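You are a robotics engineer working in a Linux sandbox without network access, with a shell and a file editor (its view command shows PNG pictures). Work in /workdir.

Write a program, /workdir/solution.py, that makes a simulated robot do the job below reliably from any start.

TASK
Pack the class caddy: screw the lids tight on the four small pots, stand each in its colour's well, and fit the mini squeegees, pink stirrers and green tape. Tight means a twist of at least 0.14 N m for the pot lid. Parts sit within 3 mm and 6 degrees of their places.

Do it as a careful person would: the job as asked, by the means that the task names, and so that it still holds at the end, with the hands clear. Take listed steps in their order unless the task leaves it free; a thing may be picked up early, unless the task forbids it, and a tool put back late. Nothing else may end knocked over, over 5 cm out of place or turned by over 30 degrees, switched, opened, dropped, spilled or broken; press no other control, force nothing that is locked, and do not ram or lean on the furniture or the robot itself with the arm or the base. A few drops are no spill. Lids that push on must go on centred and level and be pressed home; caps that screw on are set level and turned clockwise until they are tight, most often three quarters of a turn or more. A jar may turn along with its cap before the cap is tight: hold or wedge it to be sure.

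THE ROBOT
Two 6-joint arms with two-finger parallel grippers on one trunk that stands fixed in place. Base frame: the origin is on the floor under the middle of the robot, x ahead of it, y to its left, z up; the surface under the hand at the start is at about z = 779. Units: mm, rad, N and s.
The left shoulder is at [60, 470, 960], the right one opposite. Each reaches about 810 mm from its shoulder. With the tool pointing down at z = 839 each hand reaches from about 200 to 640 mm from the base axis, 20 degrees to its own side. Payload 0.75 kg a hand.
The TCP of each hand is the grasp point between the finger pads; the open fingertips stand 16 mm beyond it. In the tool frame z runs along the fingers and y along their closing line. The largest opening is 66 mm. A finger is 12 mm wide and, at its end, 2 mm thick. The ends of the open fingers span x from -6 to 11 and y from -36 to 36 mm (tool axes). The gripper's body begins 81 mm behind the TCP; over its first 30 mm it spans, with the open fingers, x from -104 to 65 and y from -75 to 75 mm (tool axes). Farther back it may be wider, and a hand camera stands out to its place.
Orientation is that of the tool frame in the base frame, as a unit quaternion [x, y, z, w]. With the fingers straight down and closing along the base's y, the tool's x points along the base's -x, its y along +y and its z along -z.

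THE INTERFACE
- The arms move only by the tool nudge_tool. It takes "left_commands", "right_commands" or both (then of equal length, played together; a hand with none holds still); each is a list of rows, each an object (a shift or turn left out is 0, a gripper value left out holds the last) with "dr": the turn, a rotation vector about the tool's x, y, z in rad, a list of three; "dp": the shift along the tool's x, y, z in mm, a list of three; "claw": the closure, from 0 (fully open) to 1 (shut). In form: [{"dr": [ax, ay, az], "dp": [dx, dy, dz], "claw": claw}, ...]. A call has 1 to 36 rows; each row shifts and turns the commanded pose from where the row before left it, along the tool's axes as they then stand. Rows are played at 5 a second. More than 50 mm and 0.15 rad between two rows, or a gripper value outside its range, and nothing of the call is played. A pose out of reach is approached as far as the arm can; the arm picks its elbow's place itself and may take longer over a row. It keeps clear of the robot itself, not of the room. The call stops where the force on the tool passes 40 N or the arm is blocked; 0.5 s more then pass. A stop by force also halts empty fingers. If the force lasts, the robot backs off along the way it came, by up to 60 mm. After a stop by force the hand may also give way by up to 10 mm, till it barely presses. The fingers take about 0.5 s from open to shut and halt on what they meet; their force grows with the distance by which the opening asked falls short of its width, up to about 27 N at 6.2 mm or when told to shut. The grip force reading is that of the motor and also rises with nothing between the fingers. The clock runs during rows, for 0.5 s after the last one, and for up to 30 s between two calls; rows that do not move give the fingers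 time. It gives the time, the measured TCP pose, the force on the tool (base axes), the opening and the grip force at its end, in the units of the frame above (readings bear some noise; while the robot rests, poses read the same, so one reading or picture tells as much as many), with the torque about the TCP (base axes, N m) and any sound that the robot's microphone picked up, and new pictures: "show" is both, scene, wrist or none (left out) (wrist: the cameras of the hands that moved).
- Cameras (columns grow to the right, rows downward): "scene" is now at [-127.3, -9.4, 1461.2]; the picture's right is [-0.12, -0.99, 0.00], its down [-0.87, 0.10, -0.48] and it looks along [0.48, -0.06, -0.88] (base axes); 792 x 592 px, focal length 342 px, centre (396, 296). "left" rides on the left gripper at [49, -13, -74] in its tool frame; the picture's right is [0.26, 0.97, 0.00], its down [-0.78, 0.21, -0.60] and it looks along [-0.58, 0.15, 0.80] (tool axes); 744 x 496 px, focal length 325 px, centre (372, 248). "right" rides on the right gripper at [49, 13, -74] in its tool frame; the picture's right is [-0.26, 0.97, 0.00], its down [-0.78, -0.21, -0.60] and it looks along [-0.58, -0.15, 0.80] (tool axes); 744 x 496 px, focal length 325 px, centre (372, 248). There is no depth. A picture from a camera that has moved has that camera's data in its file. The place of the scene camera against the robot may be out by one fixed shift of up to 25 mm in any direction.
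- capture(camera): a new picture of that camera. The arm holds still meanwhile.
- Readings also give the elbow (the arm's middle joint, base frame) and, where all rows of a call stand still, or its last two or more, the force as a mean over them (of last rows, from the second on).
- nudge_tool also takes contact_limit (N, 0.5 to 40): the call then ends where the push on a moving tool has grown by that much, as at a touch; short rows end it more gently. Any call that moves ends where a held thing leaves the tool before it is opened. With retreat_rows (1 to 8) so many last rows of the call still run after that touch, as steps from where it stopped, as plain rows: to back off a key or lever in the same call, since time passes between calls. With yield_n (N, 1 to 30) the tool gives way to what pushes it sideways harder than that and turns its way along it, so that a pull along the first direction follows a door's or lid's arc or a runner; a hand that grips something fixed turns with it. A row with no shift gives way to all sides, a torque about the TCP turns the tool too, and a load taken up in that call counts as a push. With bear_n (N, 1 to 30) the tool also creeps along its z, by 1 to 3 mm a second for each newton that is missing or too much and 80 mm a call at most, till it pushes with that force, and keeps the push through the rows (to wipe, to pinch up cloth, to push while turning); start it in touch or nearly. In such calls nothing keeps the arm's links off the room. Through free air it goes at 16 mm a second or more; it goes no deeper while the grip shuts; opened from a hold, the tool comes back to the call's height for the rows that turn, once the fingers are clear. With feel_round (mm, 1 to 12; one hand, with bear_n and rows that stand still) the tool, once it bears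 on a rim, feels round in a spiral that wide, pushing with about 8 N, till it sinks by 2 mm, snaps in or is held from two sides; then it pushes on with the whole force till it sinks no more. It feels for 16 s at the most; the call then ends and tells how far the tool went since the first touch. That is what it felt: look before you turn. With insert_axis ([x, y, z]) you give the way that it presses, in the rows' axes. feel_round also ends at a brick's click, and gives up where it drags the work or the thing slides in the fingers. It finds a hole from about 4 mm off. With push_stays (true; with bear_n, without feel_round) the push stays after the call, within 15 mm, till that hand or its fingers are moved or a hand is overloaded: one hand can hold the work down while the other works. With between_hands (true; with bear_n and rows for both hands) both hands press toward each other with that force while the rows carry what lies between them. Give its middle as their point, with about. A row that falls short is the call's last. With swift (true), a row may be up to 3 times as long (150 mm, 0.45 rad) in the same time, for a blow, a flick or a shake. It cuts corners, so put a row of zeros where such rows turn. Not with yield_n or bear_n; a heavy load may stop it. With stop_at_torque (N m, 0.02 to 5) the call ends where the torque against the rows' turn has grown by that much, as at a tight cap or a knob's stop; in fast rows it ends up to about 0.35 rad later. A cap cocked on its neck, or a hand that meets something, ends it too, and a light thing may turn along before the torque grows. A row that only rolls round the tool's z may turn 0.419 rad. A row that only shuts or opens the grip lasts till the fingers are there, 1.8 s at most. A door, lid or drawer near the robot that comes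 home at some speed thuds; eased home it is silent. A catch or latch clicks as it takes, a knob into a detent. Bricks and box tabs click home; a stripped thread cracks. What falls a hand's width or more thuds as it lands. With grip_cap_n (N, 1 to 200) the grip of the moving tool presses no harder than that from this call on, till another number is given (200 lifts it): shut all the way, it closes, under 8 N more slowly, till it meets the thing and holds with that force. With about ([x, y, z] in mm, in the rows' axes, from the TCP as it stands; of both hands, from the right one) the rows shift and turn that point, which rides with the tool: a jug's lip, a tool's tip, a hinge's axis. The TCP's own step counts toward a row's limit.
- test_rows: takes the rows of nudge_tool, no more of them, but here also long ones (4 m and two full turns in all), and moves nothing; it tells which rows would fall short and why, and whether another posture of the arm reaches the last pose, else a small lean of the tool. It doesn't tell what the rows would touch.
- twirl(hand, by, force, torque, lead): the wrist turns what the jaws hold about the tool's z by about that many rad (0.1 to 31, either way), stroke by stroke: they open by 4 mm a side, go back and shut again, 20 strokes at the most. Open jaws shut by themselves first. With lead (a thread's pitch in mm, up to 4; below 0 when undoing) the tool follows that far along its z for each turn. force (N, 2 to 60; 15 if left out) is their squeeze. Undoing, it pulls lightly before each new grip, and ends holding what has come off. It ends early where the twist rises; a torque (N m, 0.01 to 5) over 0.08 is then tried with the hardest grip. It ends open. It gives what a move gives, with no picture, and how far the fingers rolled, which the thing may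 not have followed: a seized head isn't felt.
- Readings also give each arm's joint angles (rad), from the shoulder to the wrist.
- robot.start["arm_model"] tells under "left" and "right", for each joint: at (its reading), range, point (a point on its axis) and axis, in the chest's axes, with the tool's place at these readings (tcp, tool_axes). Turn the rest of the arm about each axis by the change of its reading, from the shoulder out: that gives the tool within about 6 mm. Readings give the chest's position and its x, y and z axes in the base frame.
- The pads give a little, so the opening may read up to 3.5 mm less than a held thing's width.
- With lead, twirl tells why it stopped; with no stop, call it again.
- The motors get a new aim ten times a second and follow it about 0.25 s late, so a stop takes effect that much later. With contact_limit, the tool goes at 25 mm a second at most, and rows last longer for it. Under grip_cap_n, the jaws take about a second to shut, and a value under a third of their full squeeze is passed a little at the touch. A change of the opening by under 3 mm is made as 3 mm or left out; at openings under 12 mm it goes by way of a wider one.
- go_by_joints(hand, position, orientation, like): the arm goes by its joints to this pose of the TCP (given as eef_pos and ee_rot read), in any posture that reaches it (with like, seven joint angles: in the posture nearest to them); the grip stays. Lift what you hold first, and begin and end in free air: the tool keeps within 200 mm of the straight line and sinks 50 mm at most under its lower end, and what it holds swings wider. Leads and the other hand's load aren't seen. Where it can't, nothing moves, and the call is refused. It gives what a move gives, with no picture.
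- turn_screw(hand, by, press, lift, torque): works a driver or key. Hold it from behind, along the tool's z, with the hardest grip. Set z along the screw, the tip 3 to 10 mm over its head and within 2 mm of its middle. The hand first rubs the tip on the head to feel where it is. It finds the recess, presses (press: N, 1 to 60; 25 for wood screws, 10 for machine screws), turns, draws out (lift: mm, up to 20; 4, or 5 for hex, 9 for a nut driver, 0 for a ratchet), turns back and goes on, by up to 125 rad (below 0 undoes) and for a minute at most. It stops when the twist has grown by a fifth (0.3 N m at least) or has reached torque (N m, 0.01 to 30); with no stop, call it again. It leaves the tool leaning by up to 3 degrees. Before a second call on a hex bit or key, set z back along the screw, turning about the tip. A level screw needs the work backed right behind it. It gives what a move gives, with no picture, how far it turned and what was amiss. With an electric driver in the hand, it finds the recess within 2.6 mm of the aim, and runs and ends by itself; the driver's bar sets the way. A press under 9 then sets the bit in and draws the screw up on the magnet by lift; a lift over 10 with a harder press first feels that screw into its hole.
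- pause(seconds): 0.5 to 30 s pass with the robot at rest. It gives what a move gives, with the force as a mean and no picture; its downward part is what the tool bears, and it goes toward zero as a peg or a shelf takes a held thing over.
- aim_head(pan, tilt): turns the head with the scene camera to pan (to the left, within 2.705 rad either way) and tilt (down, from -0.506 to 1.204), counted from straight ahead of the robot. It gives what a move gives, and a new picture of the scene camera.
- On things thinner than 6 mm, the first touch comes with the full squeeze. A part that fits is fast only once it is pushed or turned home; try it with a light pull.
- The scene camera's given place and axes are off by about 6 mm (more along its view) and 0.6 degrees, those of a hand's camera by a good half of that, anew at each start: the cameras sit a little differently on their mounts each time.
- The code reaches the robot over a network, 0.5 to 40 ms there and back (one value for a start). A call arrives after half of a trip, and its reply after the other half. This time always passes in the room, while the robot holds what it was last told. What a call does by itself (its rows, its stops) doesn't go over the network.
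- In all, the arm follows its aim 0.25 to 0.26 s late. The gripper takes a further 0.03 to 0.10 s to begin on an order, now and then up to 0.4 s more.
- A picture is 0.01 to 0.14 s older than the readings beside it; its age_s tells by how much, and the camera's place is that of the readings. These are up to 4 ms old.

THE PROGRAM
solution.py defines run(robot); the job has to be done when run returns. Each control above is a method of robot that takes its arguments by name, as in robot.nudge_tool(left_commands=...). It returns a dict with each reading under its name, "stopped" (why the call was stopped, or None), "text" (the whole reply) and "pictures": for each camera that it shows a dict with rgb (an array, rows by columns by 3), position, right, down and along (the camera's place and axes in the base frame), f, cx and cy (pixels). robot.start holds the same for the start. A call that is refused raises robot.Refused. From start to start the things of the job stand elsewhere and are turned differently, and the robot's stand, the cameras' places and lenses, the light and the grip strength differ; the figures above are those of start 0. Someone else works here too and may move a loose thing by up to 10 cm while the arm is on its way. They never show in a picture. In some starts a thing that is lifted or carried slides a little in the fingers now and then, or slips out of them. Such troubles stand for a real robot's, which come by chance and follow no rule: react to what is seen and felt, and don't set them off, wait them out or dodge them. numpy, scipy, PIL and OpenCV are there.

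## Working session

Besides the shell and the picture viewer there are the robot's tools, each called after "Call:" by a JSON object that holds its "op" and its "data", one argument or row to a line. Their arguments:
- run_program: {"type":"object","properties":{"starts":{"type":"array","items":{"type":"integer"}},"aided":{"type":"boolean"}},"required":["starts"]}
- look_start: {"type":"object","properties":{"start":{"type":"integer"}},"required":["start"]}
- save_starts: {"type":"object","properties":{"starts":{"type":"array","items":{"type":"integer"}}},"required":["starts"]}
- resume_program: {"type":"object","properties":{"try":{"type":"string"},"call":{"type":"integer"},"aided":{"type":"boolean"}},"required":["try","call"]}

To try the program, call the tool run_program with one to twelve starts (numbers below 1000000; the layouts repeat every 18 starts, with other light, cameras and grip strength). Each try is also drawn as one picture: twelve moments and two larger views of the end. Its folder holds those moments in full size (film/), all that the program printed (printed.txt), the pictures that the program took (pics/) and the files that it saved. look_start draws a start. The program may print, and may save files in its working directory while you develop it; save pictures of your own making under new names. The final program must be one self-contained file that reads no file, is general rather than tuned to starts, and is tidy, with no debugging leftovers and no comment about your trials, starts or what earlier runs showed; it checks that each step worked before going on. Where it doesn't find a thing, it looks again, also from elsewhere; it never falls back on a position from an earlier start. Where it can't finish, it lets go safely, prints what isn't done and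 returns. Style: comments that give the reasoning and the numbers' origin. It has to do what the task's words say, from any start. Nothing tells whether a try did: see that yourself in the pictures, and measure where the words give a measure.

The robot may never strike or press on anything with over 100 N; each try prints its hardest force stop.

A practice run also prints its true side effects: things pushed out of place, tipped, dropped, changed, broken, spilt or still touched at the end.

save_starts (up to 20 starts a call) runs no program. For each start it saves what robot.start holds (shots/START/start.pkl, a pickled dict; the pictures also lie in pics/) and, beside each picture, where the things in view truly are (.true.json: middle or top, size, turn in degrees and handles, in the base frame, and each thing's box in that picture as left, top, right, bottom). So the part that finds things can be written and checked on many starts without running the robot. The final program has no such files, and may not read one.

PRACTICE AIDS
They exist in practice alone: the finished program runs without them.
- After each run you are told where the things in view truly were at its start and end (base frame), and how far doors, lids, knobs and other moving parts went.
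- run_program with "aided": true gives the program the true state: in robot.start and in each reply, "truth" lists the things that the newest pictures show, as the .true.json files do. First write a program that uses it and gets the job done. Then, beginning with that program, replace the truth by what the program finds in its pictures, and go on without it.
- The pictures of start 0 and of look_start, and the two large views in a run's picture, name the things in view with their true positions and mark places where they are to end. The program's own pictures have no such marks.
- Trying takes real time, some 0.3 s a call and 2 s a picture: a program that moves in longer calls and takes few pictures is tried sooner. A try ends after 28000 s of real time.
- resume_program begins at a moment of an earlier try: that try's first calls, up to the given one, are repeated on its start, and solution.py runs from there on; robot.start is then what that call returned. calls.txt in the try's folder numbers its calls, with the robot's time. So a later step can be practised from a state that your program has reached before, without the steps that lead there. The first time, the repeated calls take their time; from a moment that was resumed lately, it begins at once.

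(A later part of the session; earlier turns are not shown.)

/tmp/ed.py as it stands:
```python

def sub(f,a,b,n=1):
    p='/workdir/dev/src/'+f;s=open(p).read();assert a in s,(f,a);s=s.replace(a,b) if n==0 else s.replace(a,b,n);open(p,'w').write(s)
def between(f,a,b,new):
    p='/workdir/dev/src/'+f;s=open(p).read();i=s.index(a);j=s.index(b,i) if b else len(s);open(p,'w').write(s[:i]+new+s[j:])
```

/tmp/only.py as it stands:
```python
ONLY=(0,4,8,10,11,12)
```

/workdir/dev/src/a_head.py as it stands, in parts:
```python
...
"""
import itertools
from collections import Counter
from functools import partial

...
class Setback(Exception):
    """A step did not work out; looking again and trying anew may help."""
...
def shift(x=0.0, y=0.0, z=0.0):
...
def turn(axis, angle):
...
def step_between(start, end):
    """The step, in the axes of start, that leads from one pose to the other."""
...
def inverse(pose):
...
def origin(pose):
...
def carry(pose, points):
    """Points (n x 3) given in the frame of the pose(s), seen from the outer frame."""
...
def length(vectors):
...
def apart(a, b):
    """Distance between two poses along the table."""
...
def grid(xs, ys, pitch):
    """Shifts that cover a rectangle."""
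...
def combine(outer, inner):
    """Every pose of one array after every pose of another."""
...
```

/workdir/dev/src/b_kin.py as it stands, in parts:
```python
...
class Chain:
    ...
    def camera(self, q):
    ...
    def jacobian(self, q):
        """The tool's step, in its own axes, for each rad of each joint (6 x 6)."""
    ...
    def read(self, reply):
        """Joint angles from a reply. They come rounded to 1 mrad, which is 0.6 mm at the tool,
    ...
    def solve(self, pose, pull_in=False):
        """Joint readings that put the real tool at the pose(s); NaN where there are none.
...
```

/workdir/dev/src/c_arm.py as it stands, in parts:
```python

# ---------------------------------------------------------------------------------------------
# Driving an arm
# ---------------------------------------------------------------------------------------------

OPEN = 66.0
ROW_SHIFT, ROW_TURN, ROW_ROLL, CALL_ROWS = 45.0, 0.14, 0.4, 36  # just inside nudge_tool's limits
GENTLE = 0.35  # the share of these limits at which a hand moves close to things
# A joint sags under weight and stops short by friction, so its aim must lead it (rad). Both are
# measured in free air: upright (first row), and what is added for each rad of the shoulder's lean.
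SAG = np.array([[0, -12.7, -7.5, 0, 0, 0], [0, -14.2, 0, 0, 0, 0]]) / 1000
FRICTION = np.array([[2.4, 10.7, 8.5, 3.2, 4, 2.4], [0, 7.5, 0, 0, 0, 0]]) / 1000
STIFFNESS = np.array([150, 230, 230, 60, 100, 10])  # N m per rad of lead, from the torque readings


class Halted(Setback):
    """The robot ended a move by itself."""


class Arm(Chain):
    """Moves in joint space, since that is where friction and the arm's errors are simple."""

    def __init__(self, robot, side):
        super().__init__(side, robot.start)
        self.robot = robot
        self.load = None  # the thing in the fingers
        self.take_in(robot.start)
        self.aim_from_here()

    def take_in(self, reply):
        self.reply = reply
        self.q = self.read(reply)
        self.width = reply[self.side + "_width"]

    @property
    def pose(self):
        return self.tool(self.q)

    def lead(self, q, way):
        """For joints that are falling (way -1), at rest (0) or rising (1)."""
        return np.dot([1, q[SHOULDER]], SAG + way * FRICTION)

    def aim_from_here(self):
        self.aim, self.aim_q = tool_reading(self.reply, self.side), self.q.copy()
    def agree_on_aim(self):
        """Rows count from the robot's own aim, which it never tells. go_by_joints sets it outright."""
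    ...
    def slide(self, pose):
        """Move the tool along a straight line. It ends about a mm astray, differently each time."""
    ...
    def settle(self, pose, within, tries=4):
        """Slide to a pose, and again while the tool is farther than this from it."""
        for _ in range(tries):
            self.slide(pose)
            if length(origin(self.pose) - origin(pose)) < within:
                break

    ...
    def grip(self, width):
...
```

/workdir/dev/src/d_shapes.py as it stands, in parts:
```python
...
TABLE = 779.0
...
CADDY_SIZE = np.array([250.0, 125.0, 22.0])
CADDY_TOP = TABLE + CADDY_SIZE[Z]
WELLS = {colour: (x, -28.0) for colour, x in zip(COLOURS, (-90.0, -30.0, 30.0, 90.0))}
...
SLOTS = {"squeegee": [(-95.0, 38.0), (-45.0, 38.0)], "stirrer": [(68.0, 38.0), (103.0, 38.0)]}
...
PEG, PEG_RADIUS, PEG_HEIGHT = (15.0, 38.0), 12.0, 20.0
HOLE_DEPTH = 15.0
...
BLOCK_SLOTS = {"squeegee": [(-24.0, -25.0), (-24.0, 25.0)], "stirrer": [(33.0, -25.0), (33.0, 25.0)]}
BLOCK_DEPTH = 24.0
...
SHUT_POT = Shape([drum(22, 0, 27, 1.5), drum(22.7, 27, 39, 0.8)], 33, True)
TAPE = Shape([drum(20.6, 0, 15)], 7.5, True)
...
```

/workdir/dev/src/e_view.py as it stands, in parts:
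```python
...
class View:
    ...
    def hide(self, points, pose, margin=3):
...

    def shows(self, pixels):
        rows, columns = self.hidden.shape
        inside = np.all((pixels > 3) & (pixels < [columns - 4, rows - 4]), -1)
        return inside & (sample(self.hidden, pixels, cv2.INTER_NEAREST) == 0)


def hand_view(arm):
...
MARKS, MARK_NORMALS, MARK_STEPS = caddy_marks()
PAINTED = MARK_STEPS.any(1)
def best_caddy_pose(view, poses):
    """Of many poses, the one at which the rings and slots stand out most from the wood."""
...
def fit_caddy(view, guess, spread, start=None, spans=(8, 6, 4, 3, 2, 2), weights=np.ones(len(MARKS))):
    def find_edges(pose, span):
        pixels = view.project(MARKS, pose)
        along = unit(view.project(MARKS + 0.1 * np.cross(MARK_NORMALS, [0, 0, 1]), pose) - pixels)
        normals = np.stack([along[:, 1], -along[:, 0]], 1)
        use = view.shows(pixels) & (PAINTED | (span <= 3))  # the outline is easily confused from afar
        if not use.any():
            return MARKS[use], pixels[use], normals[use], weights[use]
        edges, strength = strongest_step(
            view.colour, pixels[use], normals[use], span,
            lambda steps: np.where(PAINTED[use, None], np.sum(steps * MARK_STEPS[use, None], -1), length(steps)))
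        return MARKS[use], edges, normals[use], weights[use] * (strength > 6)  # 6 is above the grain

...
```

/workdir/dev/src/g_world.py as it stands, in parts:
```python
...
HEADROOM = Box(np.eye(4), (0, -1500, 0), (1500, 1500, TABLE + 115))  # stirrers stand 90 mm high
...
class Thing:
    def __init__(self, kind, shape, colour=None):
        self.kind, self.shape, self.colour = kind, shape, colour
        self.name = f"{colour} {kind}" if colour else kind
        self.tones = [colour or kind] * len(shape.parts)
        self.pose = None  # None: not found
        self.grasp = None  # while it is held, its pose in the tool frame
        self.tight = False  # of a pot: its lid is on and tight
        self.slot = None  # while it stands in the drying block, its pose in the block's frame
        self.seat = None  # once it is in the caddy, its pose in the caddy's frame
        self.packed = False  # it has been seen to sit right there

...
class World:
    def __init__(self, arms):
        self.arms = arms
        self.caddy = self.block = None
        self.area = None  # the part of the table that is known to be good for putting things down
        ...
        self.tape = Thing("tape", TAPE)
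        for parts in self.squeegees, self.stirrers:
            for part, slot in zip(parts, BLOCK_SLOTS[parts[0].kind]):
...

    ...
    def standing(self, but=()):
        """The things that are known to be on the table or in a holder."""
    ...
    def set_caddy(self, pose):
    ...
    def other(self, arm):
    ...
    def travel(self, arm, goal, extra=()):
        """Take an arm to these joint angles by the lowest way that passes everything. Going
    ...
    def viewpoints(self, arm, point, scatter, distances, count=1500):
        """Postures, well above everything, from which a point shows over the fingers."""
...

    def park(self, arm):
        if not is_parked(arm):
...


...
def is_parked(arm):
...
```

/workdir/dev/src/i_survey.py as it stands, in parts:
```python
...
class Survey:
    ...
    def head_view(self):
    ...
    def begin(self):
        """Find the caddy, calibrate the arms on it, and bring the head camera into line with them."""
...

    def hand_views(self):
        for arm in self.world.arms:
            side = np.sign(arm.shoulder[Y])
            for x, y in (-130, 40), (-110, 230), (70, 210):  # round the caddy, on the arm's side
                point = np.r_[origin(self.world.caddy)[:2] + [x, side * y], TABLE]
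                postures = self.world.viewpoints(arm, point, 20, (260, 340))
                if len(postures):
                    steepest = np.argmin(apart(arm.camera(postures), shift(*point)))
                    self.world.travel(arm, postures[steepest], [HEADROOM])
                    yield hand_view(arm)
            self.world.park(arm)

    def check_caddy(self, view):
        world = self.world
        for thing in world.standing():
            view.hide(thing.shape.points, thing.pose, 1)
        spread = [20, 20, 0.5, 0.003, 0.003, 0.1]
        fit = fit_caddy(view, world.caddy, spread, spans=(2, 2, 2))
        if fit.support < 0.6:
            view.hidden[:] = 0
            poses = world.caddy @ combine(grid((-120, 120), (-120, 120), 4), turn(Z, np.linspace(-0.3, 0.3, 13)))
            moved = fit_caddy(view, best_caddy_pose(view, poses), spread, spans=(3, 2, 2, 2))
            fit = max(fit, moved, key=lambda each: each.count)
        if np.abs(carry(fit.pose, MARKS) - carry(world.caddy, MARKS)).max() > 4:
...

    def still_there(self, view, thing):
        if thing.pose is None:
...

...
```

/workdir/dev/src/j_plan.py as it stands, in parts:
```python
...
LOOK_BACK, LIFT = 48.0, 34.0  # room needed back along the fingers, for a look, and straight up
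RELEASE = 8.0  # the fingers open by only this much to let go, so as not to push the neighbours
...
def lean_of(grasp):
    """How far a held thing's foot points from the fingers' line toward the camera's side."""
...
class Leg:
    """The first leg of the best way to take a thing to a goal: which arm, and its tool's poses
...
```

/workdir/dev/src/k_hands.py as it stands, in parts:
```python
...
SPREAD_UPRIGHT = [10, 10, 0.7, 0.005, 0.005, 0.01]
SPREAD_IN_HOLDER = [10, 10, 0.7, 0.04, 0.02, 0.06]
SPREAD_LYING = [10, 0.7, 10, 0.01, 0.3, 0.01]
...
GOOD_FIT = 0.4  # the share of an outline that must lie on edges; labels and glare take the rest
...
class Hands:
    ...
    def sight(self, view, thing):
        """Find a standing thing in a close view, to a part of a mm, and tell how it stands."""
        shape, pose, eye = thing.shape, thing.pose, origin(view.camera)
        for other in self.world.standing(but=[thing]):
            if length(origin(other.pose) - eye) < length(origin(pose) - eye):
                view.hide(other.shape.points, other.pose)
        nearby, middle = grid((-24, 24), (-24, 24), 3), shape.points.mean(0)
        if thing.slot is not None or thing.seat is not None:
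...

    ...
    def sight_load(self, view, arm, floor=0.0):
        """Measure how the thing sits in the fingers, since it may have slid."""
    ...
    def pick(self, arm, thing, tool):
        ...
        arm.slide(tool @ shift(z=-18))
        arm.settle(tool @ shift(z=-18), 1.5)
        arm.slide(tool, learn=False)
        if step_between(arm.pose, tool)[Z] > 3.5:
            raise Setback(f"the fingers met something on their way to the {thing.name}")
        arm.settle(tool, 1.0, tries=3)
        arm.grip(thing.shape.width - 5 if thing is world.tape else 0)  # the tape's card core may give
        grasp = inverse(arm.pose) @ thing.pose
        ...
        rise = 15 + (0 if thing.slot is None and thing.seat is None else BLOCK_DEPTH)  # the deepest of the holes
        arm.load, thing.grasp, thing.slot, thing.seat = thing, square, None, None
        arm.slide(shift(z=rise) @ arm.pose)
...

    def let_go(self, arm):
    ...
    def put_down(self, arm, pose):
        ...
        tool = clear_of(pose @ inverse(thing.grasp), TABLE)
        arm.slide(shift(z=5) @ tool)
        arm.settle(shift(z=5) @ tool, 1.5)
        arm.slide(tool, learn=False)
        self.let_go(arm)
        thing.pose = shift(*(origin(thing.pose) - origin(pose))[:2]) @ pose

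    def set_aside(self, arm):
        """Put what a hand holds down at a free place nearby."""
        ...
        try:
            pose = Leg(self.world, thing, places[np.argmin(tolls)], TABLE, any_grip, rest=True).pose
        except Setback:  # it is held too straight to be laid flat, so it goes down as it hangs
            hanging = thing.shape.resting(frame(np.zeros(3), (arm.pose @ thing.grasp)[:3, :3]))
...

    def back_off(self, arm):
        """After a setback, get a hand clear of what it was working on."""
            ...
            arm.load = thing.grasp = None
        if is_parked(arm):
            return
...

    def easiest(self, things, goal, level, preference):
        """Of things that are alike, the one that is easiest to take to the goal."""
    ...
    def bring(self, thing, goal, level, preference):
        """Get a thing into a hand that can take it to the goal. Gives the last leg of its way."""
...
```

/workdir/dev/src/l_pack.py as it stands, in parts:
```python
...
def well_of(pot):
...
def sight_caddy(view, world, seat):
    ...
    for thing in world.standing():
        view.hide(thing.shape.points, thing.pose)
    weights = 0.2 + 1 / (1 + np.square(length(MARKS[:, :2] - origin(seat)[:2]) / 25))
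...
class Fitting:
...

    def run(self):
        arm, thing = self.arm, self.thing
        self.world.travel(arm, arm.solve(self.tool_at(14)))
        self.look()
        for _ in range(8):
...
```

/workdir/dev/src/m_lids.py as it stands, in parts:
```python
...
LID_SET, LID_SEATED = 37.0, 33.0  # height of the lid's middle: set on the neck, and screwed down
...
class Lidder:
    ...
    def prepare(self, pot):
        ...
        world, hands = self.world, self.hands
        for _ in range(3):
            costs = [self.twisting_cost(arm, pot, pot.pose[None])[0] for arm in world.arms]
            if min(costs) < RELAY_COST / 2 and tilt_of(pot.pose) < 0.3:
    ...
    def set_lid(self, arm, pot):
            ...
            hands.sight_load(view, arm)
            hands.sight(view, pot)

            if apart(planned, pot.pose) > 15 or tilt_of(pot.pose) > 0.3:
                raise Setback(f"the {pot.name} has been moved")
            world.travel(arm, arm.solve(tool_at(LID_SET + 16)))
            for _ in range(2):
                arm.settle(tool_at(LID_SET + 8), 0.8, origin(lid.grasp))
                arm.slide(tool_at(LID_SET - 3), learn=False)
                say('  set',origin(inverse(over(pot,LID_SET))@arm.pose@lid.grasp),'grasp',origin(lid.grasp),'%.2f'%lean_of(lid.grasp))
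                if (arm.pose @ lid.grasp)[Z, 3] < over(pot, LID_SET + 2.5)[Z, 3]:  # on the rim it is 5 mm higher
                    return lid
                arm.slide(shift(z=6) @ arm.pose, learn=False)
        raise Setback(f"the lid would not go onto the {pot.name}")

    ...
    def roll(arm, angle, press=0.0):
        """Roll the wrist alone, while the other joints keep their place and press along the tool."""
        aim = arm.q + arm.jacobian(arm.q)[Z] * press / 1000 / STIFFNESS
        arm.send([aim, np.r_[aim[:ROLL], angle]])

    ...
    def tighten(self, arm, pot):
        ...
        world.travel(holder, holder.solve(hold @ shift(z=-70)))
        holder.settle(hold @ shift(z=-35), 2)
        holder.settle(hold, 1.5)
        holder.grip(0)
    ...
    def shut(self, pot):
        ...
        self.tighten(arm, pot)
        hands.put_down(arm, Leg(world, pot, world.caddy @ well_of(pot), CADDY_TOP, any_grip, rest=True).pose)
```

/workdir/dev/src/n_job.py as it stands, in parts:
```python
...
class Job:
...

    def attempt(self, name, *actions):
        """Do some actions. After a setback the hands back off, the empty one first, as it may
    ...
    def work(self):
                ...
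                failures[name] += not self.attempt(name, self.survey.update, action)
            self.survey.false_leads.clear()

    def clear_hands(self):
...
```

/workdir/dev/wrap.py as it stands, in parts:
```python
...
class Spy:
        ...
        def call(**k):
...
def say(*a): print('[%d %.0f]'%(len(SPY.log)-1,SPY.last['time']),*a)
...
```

```bash
cd /workdir; python3 - <<'E'
exec(open('/tmp/ed.py').read())
sub('a_head.py','import itertools\n','import copy\nimport itertools\n')
sub('c_arm.py','''        """Slide to a pose, and again while the tool is farther than this from it."""
        for _ in range(tries):
            self.slide(pose)
            if length(origin(self.pose) - origin(pose)) < within:''','''        """Slide to a pose, and again while the tool is farther from it than this (in x, y and z)."""
        for _ in range(tries):
            self.slide(pose)
            if length((origin(self.pose) - origin(pose)) / within) < 1:''')
sub('e_view.py','''    def shows(self, pixels):''','''    def without(self, things):
        """The same view with these things hidden too."""
        view = copy.copy(self)
        view.hidden = self.hidden.copy()
        for thing in things:
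            view.hide(thing.shape.points, thing.pose)
        return view

    def shows(self, pixels):''')
sub('e_view.py','''        use = view.shows(pixels) & (PAINTED | (span <= 3))  # the outline is easily confused from afar
''','''        use = view.shows(pixels) & (weights > 0) & (PAINTED | (span <= 3))  # the outline is easily confused
''')
# things know their seats
sub('g_world.py','''        self.slot = None  # while it stands''','''        self.seats = []  # where it may go, as poses in the caddy's frame
        self.slot = None  # while it stands''')
between('g_world.py','        for parts in self.squeegees, self.stirrers:','    @property\n    def things','''        self.tape.seats = [shift(*PEG, TAPE.grip_height)]
        for pot in self.pots:
            pot.seats = [shift(*WELLS[pot.colour], SHUT_POT.grip_height - HOLE_DEPTH)]
        for parts in self.squeegees, self.stirrers:
            kind, height = parts[0].kind, parts[0].shape.grip_height
            seats = [shift(*slot, height - HOLE_DEPTH) for slot in SLOTS[kind]]
            for part, slot in zip(parts, BLOCK_SLOTS[kind]):
                part.seats, part.slot = seats, shift(*slot, height - BLOCK_DEPTH)

''')
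sub('g_world.py','''    def park(self, arm):''','''    def look_down_on(self, point, arms, distances):
        """The steepest view of a point that one of these hands can get."""
        ways = [(apart(arm.camera(q), shift(*point)), arm, q) for arm in arms
                for q in self.viewpoints(arm, point, 20, distances)]
        if not ways:
            raise Setback("no hand can look there")
        _, arm, q = min(ways, key=lambda way: way[0])
        self.park(self.other(arm))
        self.travel(arm, q, [HEADROOM])
        return hand_view(arm)

    def park(self, arm):''')
between('i_survey.py','    def hand_views','    def check_caddy','''    def hand_views(self):
        for arm in self.world.arms:
            side = np.sign(arm.shoulder[Y])
            for x, y in (-130, 40), (-110, 230), (70, 210):  # round the caddy, on the arm's side
                with suppress(Setback):
                    point = np.r_[origin(self.world.caddy)[:2] + [x, side * y], TABLE]
                    yield self.world.look_down_on(point, [arm], (260, 340))

''')
sub('a_head.py','from functools','from contextlib import suppress\nfrom functools')
between('i_survey.py','    def check_caddy','    def still_there','''    def check_caddy(self, view):
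        world, spread = self.world, [20, 20, 0.5, 0.003, 0.003, 0.1]
        fit = fit_caddy(view.without(world.standing(), 1), world.caddy, spread, spans=(2, 2, 2))
        if fit.support < 0.6:
            poses = world.caddy @ combine(grid((-120, 120), (-120, 120), 4), turn(Z, np.linspace(-0.3, 0.3, 13)))
            moved = fit_caddy(view, best_caddy_pose(view, poses), spread, spans=(3, 2, 2, 2))
            fit = max(fit, moved, key=lambda each: each.count)
        if np.abs(carry(fit.pose, MARKS) - carry(world.caddy, MARKS)).max() > 4:
            world.set_caddy(fit.pose)

''')
sub('e_view.py','def without(self, things):','def without(self, things, margin=3):')
sub('e_view.py','view.hide(thing.shape.points, thing.pose)','view.hide(thing.shape.points, thing.pose, margin)')
# hands
sub('k_hands.py','''        for other in self.world.standing(but=[thing]):
            if length(origin(other.pose) - eye) < length(origin(pose) - eye):
                view.hide(other.shape.points, other.pose)
''','''        view = view.without(other for other in self.world.standing(but=[thing])
                            if length(origin(other.pose) - eye) < length(origin(pose) - eye))
''')
sub('k_hands.py','0.7, 0.04, 0.02, 0.06]','0.7, 0.06, 0.02, 0.06]')
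sub('k_hands.py','''        arm.settle(tool @ shift(z=-18), 1.5)
        arm.slide(tool, learn=False)
        if step_between(arm.pose, tool)[Z] > 3.5:
            raise Setback(f"the fingers met something on their way to the {thing.name}")
        arm.settle(tool, 1.0, tries=3)
''','''        arm.settle(tool, 1.5)
        if step_between(arm.pose, tool)[Z] > 3.5:
            raise Setback(f"the fingers met something on their way to the {thing.name}")
''')
sub('k_hands.py','''        arm.slide(shift(z=5) @ tool)
        arm.settle(shift(z=5) @ tool, 1.5)
        arm.slide(tool, learn=False)
''','''        arm.slide(shift(z=5) @ tool)
        arm.settle(shift(z=-1) @ tool, (4, 4, 2))
''')
between('k_hands.py','        try:\n            pose = Leg(','    def back_off','''        self.put_down(arm, Leg(self.world, thing, places[np.argmin(tolls)], TABLE, any_grip, rest=True).pose)

''')
between('k_hands.py','        if is_parked(arm):','    def easiest','''        try:
            if arm.load is not None and not is_parked(arm):
                arm.slide(shift(z=LIFT) @ arm.pose)
            elif not is_parked(arm):
                arm.grip(arm.width + RELEASE)
                arm.slide(arm.pose @ shift(z=-LOOK_BACK))
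        finally:
            arm.agree_on_aim()

''')
sub('k_hands.py','thing.grasp, thing.slot, thing.seat = thing, square, None, None','thing.grasp, thing.slot, thing.seat = thing, square, None, None')
# lids
sub('m_lids.py','''                arm.settle(tool_at(LID_SET + 8), 0.8, origin(lid.grasp))
                arm.slide(tool_at(LID_SET - 3), learn=False)
''','''                arm.slide(tool_at(LID_SET + 9))
                arm.slide(tool_at(LID_SET - 3))
''')
sub('m_lids.py','''                arm.slide(shift(z=6) @ arm.pose, learn=False)
''','''            arm.slide(shift(z=9) @ arm.pose)
''')
sub('m_lids.py','hands.sight(view, pot)\n\n','hands.sight(view, pot)\n')
sub('m_lids.py','for _ in range(2):\n                arm.slide(tool_at','for _ in range(3):\n                arm.slide(tool_at')
sub('m_lids.py','''        aim = arm.q + arm.jacobian(arm.q)[Z] * press / 1000 / STIFFNESS
''','''        torques = arm.jacobian(arm.q)[Z] * press / 1000
        aim = arm.q + arm.lead(arm.q, np.tanh(2 * torques)) + torques / STIFFNESS
''')
sub('m_lids.py','''        holder.settle(hold @ shift(z=-35), 2)
        holder.settle(hold, 1.5)''','''        holder.slide(hold @ shift(z=-35))
        holder.settle(hold, 1.8)''')
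sub('m_lids.py','well_of(pot)','pot.seats[0]')
open('dev/src/l_pack.py','w').write('''

# ---------------------------------------------------------------------------------------------
# Fitting things into the caddy
# ---------------------------------------------------------------------------------------------

def foot_in_sight(shape, arm, grasp):
    """A thin part whose foot leans away from the camera is hidden by its own head, and one that
    leans too far the other way points out of the picture."""
    lean = lean_of(grasp)
    return 0.0 if shape.is_round else 15.0 * (lean < -0.2) + 8.0 * ((shape.grip_height + 8) * np.sin(lean) > 43)


def sight_caddy(view, world, seat):
    """Place the caddy as this view has it; False if it is not there. Marks near the seat count most,
    so that what is wrong with the arm's calibration is the same for the seat and the thing above it."""
    view = view.without(world.standing())
    weights = PAINTED * (0.2 + 1 / (1 + np.square(length(MARKS[:, :2] - origin(seat)[:2]) / 25)))
    start = best_caddy_pose(view, world.caddy @ grid((-8, 8), (-8, 8), 1))
    fit = fit_caddy(view, world.caddy, [4, 4, 0.8, 0.004, 0.004, 0.02], start, (5, 4, 3, 2, 2), weights)
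    if fit.support < GOOD_FIT or fit.count < 10:
        say('  caddy fit',fit.support,fit.count)
        return False
    world.set_caddy(fit.pose)
    return True


def check_seat(hands, view, thing):
    """A thin part can lean by 8 degrees in its slot, more than the task allows. That shows as a
    shift of its head; 0.065 for each mm of height is about 4 degrees."""
    thing.packed = False
    hands.sight(view, thing)
    miss = step_between(hands.world.caddy @ thing.seat, thing.pose)
    thing.packed = length(miss[:3]) < max(3, 0.065 * thing.shape.grip_height)
    say('  seat',thing.name,miss,thing.packed)


class Fitting:
    """Takes a thing to its seat: by eye as far as that goes, and then by feel.
    Heights are those of the thing's foot over the mouth of its hole, or the top of its peg."""

    # A hole has about 0.75 mm of play, and the arm lands as far astray by chance, so it takes a few
    # pecks. They spread along y, the camera's line of sight, where the picture tells least.
    PECKS = (0, 0, -1.2, 1.2, 0, -2.2, 2.2, -1.2, 1.2, 0, -3, 3)

    def __init__(self, hands, things, seat):
        world, preference = hands.world, partial(foot_in_sight, things[0].shape)
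        self.hands, self.world, self.seat = hands, world, seat
        self.thing = hands.easiest(things, world.caddy @ seat, CADDY_TOP, preference)
        leg = hands.bring(self.thing, world.caddy @ seat, CADDY_TOP, preference)
        self.arm = leg.arm
        self.depth = PEG_HEIGHT if self.thing is world.tape else HOLE_DEPTH
        self.foot = shift(z=-self.thing.shape.grip_height)
        self.mouth = inverse(world.caddy) @ leg.pose @ self.foot @ shift(z=self.depth)  # turned as the arm likes it

    def tool_at(self, height, y=0.0):
        return self.world.caddy @ self.mouth @ shift(0, y, height) @ inverse(self.thing.grasp @ self.foot)

    def foot_place(self):
        return origin(inverse(self.world.caddy @ self.mouth) @ self.arm.pose @ self.thing.grasp @ self.foot)

    def aim(self):
        """Look from a height at which the hole shows: a thing that hangs straight hides it from low down."""
        height = np.interp(abs(lean_of(self.thing.grasp)), (0.1, 0.4), (26, 14))
        self.world.travel(self.arm, self.arm.solve(self.tool_at(height)))
        view = hand_view(self.arm)
        self.hands.sight_load(view, self.arm)
        if not sight_caddy(view, self.world, self.seat):
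            raise Setback("the caddy is not where it was seen")

    def goes_in(self, y):
        """One peck. On the rim, the 7 mm that the arm lacks make a push of some 10 N."""
        self.arm.slide(self.tool_at(5, y))
        self.arm.slide(self.tool_at(-7, y))
        self.t.append(self.foot_place())
        return self.foot_place()[Z] < -3.5

    def goes_home(self, y):
        """The thing may slide up in the fingers rather than into the hole, so the picture decides."""
        for _ in range(2):
            self.arm.slide(self.tool_at(-self.depth - 2, y))
            self.hands.sight_load(hand_view(self.arm), self.arm, CADDY_TOP + 1.5)
            self.t+=['home', self.foot_place()]
            if not -self.depth + 2.5 < self.foot_place()[Z] < -3:
                break
        return self.foot_place()[Z] < -self.depth + 2.5

    def run(self):
        arm, thing = self.arm, self.thing
        for _ in range(4):
            self.aim()
            self.t=[]
            y = next((y for y in self.PECKS if self.goes_in(y)), None)
            ok = y is not None and self.goes_home(y / 2)
            say(' ',*self.t,'lean %.2f'%lean_of(thing.grasp))
            if ok:
                break
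            arm.slide(shift(z=10 - self.foot_place()[Z]) @ arm.pose)
        else:
            self.hands.set_aside(arm)  # for a fresh grip
            raise Setback(f"the {thing.name} would not go into its place")
        if not thing.shape.is_round:  # it stays as upright as it is let go
            arm.settle(self.tool_at(-self.depth - 1, y / 2), (1, 1, 4))
        say('  release',self.foot_place())
        thing.seat = self.seat
        self.hands.let_go(arm)
        thing.pose = self.world.caddy @ self.seat
        view = hand_view(arm)
        sight_caddy(view, self.world, self.seat)  # it may have been nudged
        check_seat(self.hands, view, thing)
        if not thing.packed:
            raise Setback(f"the {thing.name} does not sit right")
''')
between('n_job.py','        world = self.world\n        # Each seat','    def attempt','''        self.inspected = False

    def open_steps(self):
        """The steps that are not done, in the task's order: their names, and what to call."""
        world = self.world
        steps = [(f"tighten a lid on the {pot.name}", partial(self.lidder.shut, pot))
                 for pot in world.pots if not pot.tight]
        for things in [[pot] for pot in world.pots] + [world.squeegees, world.stirrers, [world.tape]]:
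            steps += [(f"fit a {things[0].name} at {origin(seat)[X]:+.0f} mm", partial(self.pack, things, seat))
                      for seat in things[0].seats if not any(thing.packed and thing.seat is seat for thing in things)]
        return steps + [("inspect the caddy", self.inspect)] * (not self.inspected)

    def pack(self, things, seat):
        if things[0].kind == "pot" and not things[0].tight:
            raise Setback("its lid is not tight")
        self.inspected = False
        there = [thing for thing in things if thing.seat is seat]
        Fitting(self.hands, there or [thing for thing in things if thing.seat is None], seat).run()

    def inspect(self):
        """Look at each half of the caddy from above, as fitting one thing may have jogged another."""
        world = self.world
        packed = [thing for thing in world.things if thing.packed]
        for side in -1, 1:
            middle = shift(side * CADDY_SIZE[X] / 4, 15)
            view = world.look_down_on(origin(world.caddy @ middle), world.arms, (200, 260))
            if not sight_caddy(view, world, middle):
                raise Setback("the caddy is not where it was seen")
            for thing in packed:
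                if thing.seat is not None and side * origin(thing.seat)[X] > 0:
                    check_seat(self.hands, view, thing)
        if not all(thing.packed for thing in packed):
            raise Setback("not everything sits right")
        self.inspected = True

''')
sub('n_job.py','''    def run(self):
        if any''','''    def run(self):
        for arm in self.world.arms:
            arm.agree_on_aim()
        if any''')
sub('n_job.py','''            self.survey.false_leads.clear()
''','''            self.survey.false_leads.clear()
''')
E
cat > dev/exp/one.py <<'E'
def main(robot):
    j=Job(robot)
    for a in j.world.arms: a.agree_on_aim()
    j.survey.begin()
    o=j.open_steps
    j.open_steps=lambda:[s for s in o() if any(k in s[0] for k in ONLY)]
    j.work();j.clear_hands();j.survey.head_view()
E
echo "ONLY=('squeegee','stirrer','tape','inspect')" > /tmp/only.py; sh dev/mk.sh dev/exp/one.py /tmp/only.py
```

```text
(no output)
```

Call:
{"op": "run_program", "data": {
  "starts": [18,19,22],
  "aided": true
}}

```text
start 18: the program ran to its end; ended at 431 s after 298 calls; force stops 0; side effects: none; picture: runs/031_start18/film.png
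truly, at the start (base frame, mm): class caddy middle [438.0, 44.0, 800.0], turned -97.0 degrees; red paste pot middle [280.0, 167.0, 797.0], turned 171.0 degrees; yellow paste pot middle [415.0, 285.0, 797.0], turned -96.0 degrees; white paste pot middle [312.0, 288.0, 797.0], turned -155.0 degrees; blue paste pot middle [489.0, 253.0, 797.0], turned -1.0 degrees; mini squeegee middle [400.0, -193.0, 810.0], turned -100.0 degrees; paddle stirrer middle [390.0, -249.0, 826.0], turned -100.0 degrees; mini squeegee middle [449.0, -202.0, 810.0], turned -100.0 degrees; paddle stirrer middle [439.0, -258.0, 826.0], turned -100.0 degrees; green tape roll middle [266.0, -225.0, 786.0], turned -122.0 degrees; pot lid middle [281.0, 90.0, 785.0], turned -164.0 degrees; pot lid middle [219.0, -5.0, 785.0], turned -126.0 degrees; pot lid middle [235.0, 234.0, 785.0], turned 173.0 degrees; pot lid middle [279.0, -95.0, 785.0], turned -61.0 degrees; drying block middle [421.0, -221.0, 793.0], turned -100.0 degrees; backing sheet middle [672.0, 110.0, 779.0], its own corners [[522.0, 340.0, 779.0], [522.0, -120.0, 779.0], [822.0, -120.0, 779.0], [822.0, 340.0, 779.0]], 100% lying open
truly, at the end (base frame, mm): class caddy middle [437.0, 43.0, 800.0], turned -97.0 degrees; red paste pot middle [280.0, 167.0, 797.0], turned 171.0 degrees; yellow paste pot middle [415.0, 285.0, 797.0], turned -96.0 degrees; white paste pot middle [312.0, 288.0, 797.0], turned -155.0 degrees; blue paste pot middle [489.0, 253.0, 797.0], turned -1.0 degrees; mini squeegee middle [487.0, 132.0, 812.0], turned -97.0 degrees; paddle stirrer middle [462.0, -64.0, 829.0], turned 83.0 degrees; mini squeegee middle [481.0, 83.0, 812.0], turned 83.0 degrees; paddle stirrer middle [466.0, -29.0, 828.0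], turned -96.0 degrees; green tape roll middle [473.0, 23.0, 808.0], turned 81.0 degrees; pot lid middle [281.0, 90.0, 785.0], turned -164.0 degrees; pot lid middle [219.0, -5.0, 785.0], turned -126.0 degrees; pot lid middle [235.0, 234.0, 785.0], turned 173.0 degrees; pot lid middle [279.0, -95.0, 785.0], turned -61.0 degrees; drying block middle [419.0, -221.0, 793.0], turned -101.0 degrees; screen transfer middle [703.0, -450.0, 789.0], its own corners [[556.0, -222.0, 789.0], [556.0, -679.0, 789.0], [850.0, -679.0, 789.0], [850.0, -222.0, 789.0]], 99% lying open
setbacks 1 not done 0

start 19: the program ran to its end; ended at 329 s after 244 calls; force stops 0; side effects: none; picture: runs/031_start19/film.png
truly, at the start (base frame, mm): class caddy middle [465.0, -65.0, 800.0], turned -90.0 degrees; red paste pot middle [334.0, 108.0, 797.0], turned -61.0 degrees; yellow paste pot middle [480.0, 191.0, 797.0], turned -166.0 degrees; white paste pot middle [347.0, 184.0, 797.0], turned 91.0 degrees; blue paste pot middle [461.0, 118.0, 797.0], turned -71.0 degrees; mini squeegee middle [383.0, -259.0, 810.0], turned -94.0 degrees; paddle stirrer middle [379.0, -316.0, 826.0], turned -94.0 degrees; mini squeegee middle [433.0, -263.0, 810.0], turned -94.0 degrees; paddle stirrer middle [428.0, -320.0, 826.0], turned -94.0 degrees; green tape roll middle [547.0, -300.0, 787.0], turned 97.0 degrees; pot lid middle [315.0, 6.0, 785.0], turned 123.0 degrees; pot lid middle [331.0, -161.0, 785.0], turned -115.0 degrees; pot lid middle [305.0, -301.0, 785.0], turned 82.0 degrees; pot lid middle [449.0, -395.0, 785.0], turned -136.0 degrees; drying block middle [406.0, -285.0, 793.0], turned -94.0 degrees
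truly, at the end (base frame, mm): class caddy middle [464.0, -65.0, 800.0], turned -90.0 degrees; red paste pot middle [334.0, 108.0, 797.0], turned -61.0 degrees; yellow paste pot middle [480.0, 191.0, 797.0], turned -166.0 degrees; white paste pot middle [347.0, 184.0, 797.0], turned 91.0 degrees; blue paste pot middle [461.0, 118.0, 797.0], turned -71.0 degrees; mini squeegee middle [504.0, 30.0, 812.0], turned -90.0 degrees; paddle stirrer middle [501.0, -134.0, 828.0], turned -90.0 degrees; mini squeegee middle [500.0, -20.0, 812.0], turned 90.0 degrees; paddle stirrer middle [501.0, -168.0, 829.0], turned -90.0 degrees; green tape roll middle [503.0, -81.0, 808.0], turned 34.0 degrees; pot lid middle [315.0, 6.0, 785.0], turned 123.0 degrees; pot lid middle [331.0, -161.0, 785.0], turned -115.0 degrees; pot lid middle [305.0, -301.0, 785.0], turned 82.0 degrees; pot lid middle [449.0, -395.0, 785.0], turned -136.0 degrees; drying block middle [405.0, -286.0, 793.0], turned -94.0 degrees
setbacks 10 not done 0

start 22: the program ran to its end; ended at 674 s after 564 calls; force stops 0; side effects: none; picture: runs/031_start22/film.png
truly, at the start (base frame, mm): class caddy middle [533.0, -71.0, 800.0], turned -100.0 degrees; red paste pot middle [384.0, -208.0, 797.0], turned 99.0 degrees; yellow paste pot middle [564.0, 140.0, 797.0], turned 117.0 degrees; white paste pot middle [394.0, 189.0, 797.0], turned 161.0 degrees; blue paste pot middle [388.0, 106.0, 797.0], turned -32.0 degrees; mini squeegee middle [490.0, -262.0, 810.0], turned -94.0 degrees; paddle stirrer middle [487.0, -319.0, 826.0], turned -94.0 degrees; mini squeegee middle [540.0, -266.0, 810.0], turned -94.0 degrees; paddle stirrer middle [537.0, -322.0, 826.0], turned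 -94.0 degrees; green tape roll middle [416.0, -302.0, 786.0], turned -116.0 degrees; pot lid middle [392.0, 11.0, 785.0], turned -66.0 degrees; pot lid middle [337.0, -108.0, 785.0], turned -168.0 degrees; pot lid middle [406.0, -105.0, 785.0], turned 79.0 degrees; pot lid middle [402.0, -439.0, 785.0], turned 20.0 degrees; drying block middle [514.0, -288.0, 793.0], turned -94.0 degrees
truly, at the end (base frame, mm): class caddy middle [529.0, -70.0, 800.0], turned -99.0 degrees; red paste pot middle [384.0, -208.0, 797.0], turned 99.0 degrees; yellow paste pot middle [564.0, 140.0, 797.0], turned 117.0 degrees; white paste pot middle [394.0, 189.0, 797.0], turned 161.0 degrees; blue paste pot middle [388.0, 106.0, 797.0], turned -32.0 degrees; mini squeegee middle [584.0, 18.0, 812.0], turned -99.0 degrees; paddle stirrer middle [556.0, -143.0, 828.0], turned -96.0 degrees; mini squeegee middle [574.0, -32.0, 812.0], turned -100.0 degrees; paddle stirrer middle [598.0, -158.0, 795.0], turned -80.0 degrees; green tape roll middle [563.0, -92.0, 808.0], turned 114.0 degrees; pot lid middle [392.0, 11.0, 785.0], turned -66.0 degrees; pot lid middle [337.0, -108.0, 785.0], turned -168.0 degrees; pot lid middle [406.0, -105.0, 785.0], turned 79.0 degrees; pot lid middle [402.0, -439.0, 785.0], turned 20.0 degrees; drying block middle [513.0, -288.0, 793.0], turned -94.0 degrees
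setbacks 25 not done 0
```

```bash
cd /workdir; for s in 18 19 22; do echo == $s; cut -c1-330 runs/031_start$s/notes.txt | head -90; done
```

```text
== 18
[66 124] fit a squeegee at -95 mm
[101 183]   [ 0.18  0.77 -5.72] home [ -0.28   0.39 -14.28] lean 0.80
[102 184]   release [ -0.09  -0.3  -14.56]
[105 187]   seat squeegee [ 0.52  0.04  0.67 -0.01 -0.   -0.02] True
[105 187] fit a squeegee at -45 mm
[162 273]   [-0.11  0.35 -6.61] home [ -0.78   0.16 -14.59] lean 0.57
[165 275]   release [ -0.77  -0.65 -14.56]
[168 278]   seat squeegee [ 0.91  0.75  0.38 -0.    0.01  0.01] True
[168 278] fit a stirrer at +68 mm
[185 297]   [ 0.06 -0.24 -7.25] home [ -0.72  -3.66 -16.68] lean 0.22
[189 300]   release [ -1.06  -2.05 -15.23]
[192 302]   seat stirrer [-0.35  6.57 -0.13 -0.1  -0.   -0.  ] False
fit a stirrer at +68 mm: the stirrer does not sit right
[192 302] SETBACK ['run']
[198 308] fit a stirrer at +68 mm
[229 335]   [ 1.34 -2.   -1.22] [ 0.69 -2.11 -1.29] [ 0.03 -6.22 -2.03] [ 0.63  1.65 -2.14] [ 0.94 -1.79 -2.16] [ 1.12 -4.03 -2.98] [ 0.83  1.22 -3.17] [ 0.17 -0.87 -3.44] [ 0.27 -0.06 -3.8 ] home [-1.24 15.4   0.28] lean 0.68
[240 343]   [ 1.94  0.07 -0.98] [ 2.34  0.47 -1.14] [-0.05 -0.7  -5.73] home [ -0.91  -2.92 -15.65] lean 0.74
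[244 346]   release [ -1.13  -2.5  -15.62]
[247 349]   seat stirrer [ 0.66 -0.1  -0.02  0.02  0.    0.04] True
[247 349] fit a stirrer at +103 mm
[264 372]   [ 0.37 -0.2  -6.97] home [  0.52   1.25 -13.47] lean -0.10
[265 373]   release [  0.29   1.06 -13.47]
[268 376]   seat stirrer [ 0.63 -0.16  0.07  0.02  0.    0.02] True
[268 376] fit a tape at +15 mm
[285 402]   [ 0.3  -1.25 -6.39] home [  0.47  -0.2  -19.25] lean -0.39
[285 402]   release [  0.47  -0.2  -19.25]
[288 404]   seat tape [ 0.19  0.41  0.69 -0.01  0.   -0.15] True
[288 404] inspect the caddy
[293 414]   seat squeegee [ 0.85  1.29 -0.22  0.    0.01 -0.  ] True
[293 414]   seat squeegee [ 0.74  1.03  0.13  0.    0.01 -0.  ] True
[296 423]   seat stirrer [-2.39 -0.6   0.05 -0.04  0.    0.11] True
[296 423]   seat stirrer [ 0.57 -0.5   0.08 -0.    0.01  0.03] True
[296 423]   seat tape [ 0.17  0.43  0.3   0.01 -0.    0.  ] True
[298 431] end; cpu 29 pictures 65
== 19
[60 113] fit a squeegee at -95 mm
[79 137]   [ 0.57 -0.09 -4.94] home [  0.15   0.32 -14.96] lean 0.80
[82 139]   release [ -0.6    0.43 -14.74]
[85 142]   seat squeegee [ 0.8   0.67 -0.09  0.   -0.   -0.01] True
[85 142] fit a squeegee at -45 mm
[105 175]   [ 3.28 -1.03 -0.13] [ 0.64 -0.22 -7.58] home [  0.59  -0.84 -14.78] lean 0.52
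[106 176]   release [  0.49  -0.84 -14.97]
[109 178]   seat squeegee [-0.78 -3.64 -0.12  0.08 -0.   -0.  ] False
fit a squeegee at -45 mm: the squeegee does not sit right
[109 178] SETBACK ['run']
[115 184] fit a squeegee at -45 mm
fit a squeegee at -45 mm: no grip takes the squeegee to its place
[117 188] SETBACK ['__init__', 'easiest', 'easiest', '__init__', 'best_route']
[121 192] fit a squeegee at -45 mm
fit a squeegee at -45 mm: no grip takes the squeegee to its place
[122 192] SETBACK ['__init__', 'easiest', 'easiest', '__init__', 'best_route']
[126 196] fit a squeegee at -45 mm
fit a squeegee at -45 mm: no grip takes the squeegee to its place
[127 197] SETBACK ['__init__', 'easiest', 'easiest', '__init__', 'best_route']
[131 200] fit a squeegee at -45 mm
fit a squeegee at -45 mm: no grip takes the squeegee to its place
[132 201] SETBACK ['__init__', 'easiest', 'easiest', '__init__', 'best_route']
[136 205] fit a stirrer at +68 mm
[152 220]   [-0.67  0.43 -5.93] home [ -1.29  -1.09 -16.17] lean -0.01
[156 223]   release [ -1.22  -0.44 -15.5 ]
[159 226]   seat stirrer [ 0.32 -0.39 -0.07  0.   -0.01 -0.01] True
[159 226] fit a stirrer at +103 mm
[175 243]   [-0.77 -1.16 -6.13] home [ -1.08  -1.63 -16.38] lean -0.02
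[179 246]   release [ -0.57  -1.49 -16.13]
[182 248]   caddy fit 0.2222222222222222 6
[182 248]   seat stirrer [ 0.48 -0.42 -0.12  0.    0.   -0.  ] True
[182 248] fit a tape at +15 mm
[200 269]   [ 0.68 -1.05 -7.94] home [  1.39  -0.31 -19.93] lean -0.32
[200 269]   release [  1.39  -0.31 -19.93]
[203 271]   seat tape [ 0.55  1.04  0.02  0.   -0.   -0.14] True
[203 271] inspect the caddy
[207 280]   seat squeegee [-0.38  2.69  0.25 -0.05  0.    0.  ] True
[210 287]   seat stirrer [ 0.21 -0.54  0.09 -0.    0.02 -0.  ] True
[210 287]   seat stirrer [-0.7  -0.46 -0.   -0.    0.01 -0.01] True
[210 287]   seat tape [-0.19  1.53  0.07  0.05  0.01  0.01] True
[210 287] fit a squeegee at -45 mm
fit a squeegee at -45 mm: no grip takes the squeegee to its place
[212 291] SETBACK ['__init__', 'easiest', 'easiest', '__init__', 'best_route']
[216 295] fit a squeegee at -45 mm
fit a squeegee at -45 mm: no grip takes the squeegee to its place
[217 296] SETBACK ['__init__', 'easiest', 'easiest', '__init__', 'best_route']
[221 299] fit a squeegee at -45 mm
fit a squeegee at -45 mm: no grip takes the squeegee to its place
[222 300] SETBACK ['__init__', 'easiest', 'easiest', '__init__', 'best_route']
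[226 304] fit a squeegee at -45 mm
fit a squeegee at -45 mm: no grip takes the squeegee to its place
[227 304] SETBACK ['__init__', 'easiest', 'easiest', '__init__', 'best_route']
[231 308] fit a squeegee at -45 mm
fit a squeegee at -45 mm: no grip takes the squeegee to its place
[232 309] SETBACK ['__init__', 'easiest', 'easiest', '__init__', 'best_route']
[236 312] inspect the caddy
[239 317]   seat squeegee [-0.49  2.75  0.08 -0.06  0.01  0.  ] True
[242 324]   seat stirrer [ 0.24 -0.48  0.13 -0.    0.01 -0.02] True
[242 324]   seat stirrer [-0.68 -0.49  0.09 -0.    0.01  0.01] True
[242 324]   seat tape [-0.35  1.56  0.07  0.01  0.01 -0.15] True
[244 329] end; cpu 27 pictures 62
== 22
[69 116] fit a squeegee at -95 mm
[107 179]   [ 1.14 -0.38 -5.84] home [  0.92  -0.63 -14.69] lean 0.92
[108 180]   release [  0.52  -0.07 -14.56]
[111 183]   seat squeegee [-0.04  4.04  0.12 -0.05  0.01  0.02] False
fit a squeegee at -95 mm: the squeegee does not sit right
[111 183] SETBACK ['run']
[117 189] fit a squeegee at -95 mm
[132 207]   [-0.33 -0.09 -6.69] home [ -0.2   -0.64 -14.43] lean 0.92
[133 208]   release [  0.69  -0.13 -14.6 ]
[136 211]   seat squeegee [-0.6   3.24  0.21 -0.04  0.01  0.03] False
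fit a squeegee at -95 mm: the squeegee does not sit right
[136 211] SETBACK ['run']
[142 217] fit a squeegee at -95 mm
[158 237]   [-0.06  0.06 -7.08] home [ -0.75  -0.74 -14.32] lean 0.94
[162 240]   release [ -0.53  -0.82 -14.28]
[165 243]   seat squeegee [-0.59  2.81  0.33 -0.03  0.01  0.04] True
[165 243] fit a squeegee at -45 mm
[204 301]   [ 2.26 -1.2   0.18] [-0.68 -0.27 -5.74] home [ -0.65   0.46 -14.73] lean 0.92
[205 302]   release [  0.02  -0.54 -14.72]
[208 305]   seat squeegee [-0.18  1.89  0.59  0.01 -0.   -0.09] True
[208 305] fit a stirrer at +68 mm
[233 330]   [ 0.41 -3.48 -1.23] [ 1.55 -2.29 -1.47] [ 0.5  -4.97 -1.93] [ 0.63  0.11 -2.26] [ 0.8  -4.07 -3.62] home [ 0.35  8.03 -0.47] lean 0.48
[256 347]   [ 0.83 -1.53  0.23] [ 0.12 -3.08  0.17] [ 1.69 -2.89 -0.48] [ 0.8  -0.58 -0.71] [ 1.17 -1.7  -1.48] [ 0.51 -2.57 -2.04] [ 0.65  1.75 -2.47] [ 0.45 -1.47 -3.13] [ 0.69  1.12 -3.85] home [-1.38 10.02 -2.69] lean 0.74
[277 363]   [-0.27 -1.63  0.02] [ 1.6  -0.47 -0.41] [ 0.8  -1.49 -1.  ] [ 2.36  0.73 -1.76] [ 0.66 -1.77 -2.38] [ 1.08 -2.98 -3.18] [ 0.4   2.49 -3.69] home [-0.98 10.13 -3.11] home [ 0.27 17.69 -2.4 ] lean 1.43
[282 367]   caddy fit 0.0 0
fit a stirrer at +68 mm: the caddy is not where it was seen
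[282 367] SETBACK ['run', 'aim']
[287 372] fit a stirrer at +68 mm
[331 426]   [ 1.24 -1.71 -0.09] [ 1.16 -1.74 -0.46] [ 1.38 -2.98 -0.8 ] [ 0.54  0.52 -0.97] [-0.08 -2.14 -1.59] [-0.72 -4.42 -1.72] [ 0.24  1.26 -2.08] [ 1.39 -1.76 -2.08] [-0.11  0.29 -2.36] [ 0.22 -0.62 -2.69] [ 1.45 -3.18 -2.89] [-0.96  3.37 -3.08] lean 0.92
[356 444]   [-0.55 -1.34 -0.06] [ 2.02 -0.33 -0.41] [ 1.79 -1.28 -0.94] [ 1.23  1.38 -1.16] [ 1.3  -0.84 -1.74] [ 1.19 -2.59 -1.97] [ 0.75 -0.08 -2.27] [ 1.2  -2.31 -2.82] [ 0.85 -0.59 -3.07] [ 2.03 -0.74 -3.55] home [1.47 6.55 0.19] lean 1.16
[359 446]   caddy fit 0.75 9
fit a stirrer at +68 mm: the caddy is not where it was seen
[359 446] SETBACK ['run', 'aim']
[364 450] fit a stirrer at +68 mm
fit a stirrer at +68 mm: the stirrer is not in the right hand
[368 462] SETBACK ['run', 'aim', 'sight_load', 'check_hold']
[374 468] fit a stirrer at +68 mm
[392 489]   [-0.59 -0.04 -6.55] home [ -0.76  -1.81 -14.84] lean 0.24
[396 492]   release [ -0.56  -1.81 -15.  ]
[399 495]   seat stirrer [ 0.74  5.96  0.36 -0.1  -0.    0.02] False
fit a stirrer at +68 mm: the stirrer does not sit right
[399 495] SETBACK ['run']
[405 500] fit a stirrer at +68 mm
[420 517]   [-0.68  0.38 -7.92] home [  0.17   2.09 -13.51] lean 0.40
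[424 520]   release [  1.01   0.39 -13.53]
[427 523]   seat stirrer [ 0.07  0.28  0.19 -0.04  0.   -0.09] True
[427 523] fit a stirrer at +103 mm
fit a stirrer at +103 mm: no grip takes the stirrer to its place
[429 527] SETBACK ['__init__', 'easiest', 'easiest', '__init__', 'best_route']
[433 530] fit a stirrer at +103 mm
fit a stirrer at +103 mm: no grip takes the stirrer to its place
[434 531] SETBACK ['__init__', 'easiest', 'easiest', '__init__', 'best_route']
[438 535] fit a stirrer at +103 mm
fit a stirrer at +103 mm: no grip takes the stirrer to its place
[439 536] SETBACK ['__init__', 'easiest', 'easiest', '__init__', 'best_route']
[443 539] fit a stirrer at +103 mm
fit a stirrer at +103 mm: no grip takes the stirrer to its place
[444 540] SETBACK ['__init__', 'easiest', 'easiest', '__init__', 'best_route']
[448 544] fit a stirrer at +103 mm
fit a stirrer at +103 mm: no grip takes the stirrer to its place
[449 545] SETBACK ['__init__', 'easiest', 'easiest', '__init__', 'best_route']
[453 548] fit a tape at +15 mm
[469 568]   [-0.25 -0.88 -7.37] home [ -0.25  -0.57 -19.51] lean -0.40
[469 568]   release [ -0.25  -0.57 -19.51]
[472 571]   seat tape [ 0.61 -0.45  0.56 -0.02  0.   -0.15] True
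[472 571] inspect the caddy
[477 582]   seat squeegee [-0.57  5.31  0.45 -0.11  0.01  0.01] False
[477 582]   seat squeegee [ 0.01  0.6  -0.02 -0.02 -0.01 -0.02] True
[479 584]   seat stirrer [-0.4   0.49  0.11 -0.    0.01  0.05] True
[479 584]   seat tape [ 0.31  0.02 -0.05  0.02  0.   -0.15] True
inspect the caddy: not everything sits right
[479 584] SETBACK []
[485 590] fit a squeegee at -95 mm
fit a squeegee at -95 mm: no grip takes the squeegee to its place
[487 594] SETBACK ['__init__', 'easiest', 'easiest', '__init__', 'best_route']
[491 598] fit a squeegee at -95 mm
fit a squeegee at -95 mm: no grip takes the squeegee to its place
[492 599] SETBACK ['__init__', 'easiest', 'easiest', '__init__', 'best_route']
[496 602] fit a squeegee at -95 mm
fit a squeegee at -95 mm: no grip takes the squeegee to its place
[497 603] SETBACK ['__init__', 'easiest', 'easiest', '__init__', 'best_route']
[501 607] inspect the caddy
[504 612]   seat squeegee [-0.01  0.55 -0.06  0.01 -0.01 -0.02] True
[506 614]   seat stirrer [-0.29  0.45  0.13 -0.    0.01  0.05] True
[506 614]   seat tape [ 0.49 -0.23 -0.06  0.01  0.   -0.15] True
[506 614] fit a squeegee at -95 mm
fit a squeegee at -95 mm: no grip takes the squeegee to its place
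[508 618] SETBACK ['__init__', 'easiest', 'easiest', '__init__', 'best_route']
[512 622] fit a squeegee at -95 mm
fit a squeegee at -95 mm: no grip takes the squeegee to its place
```

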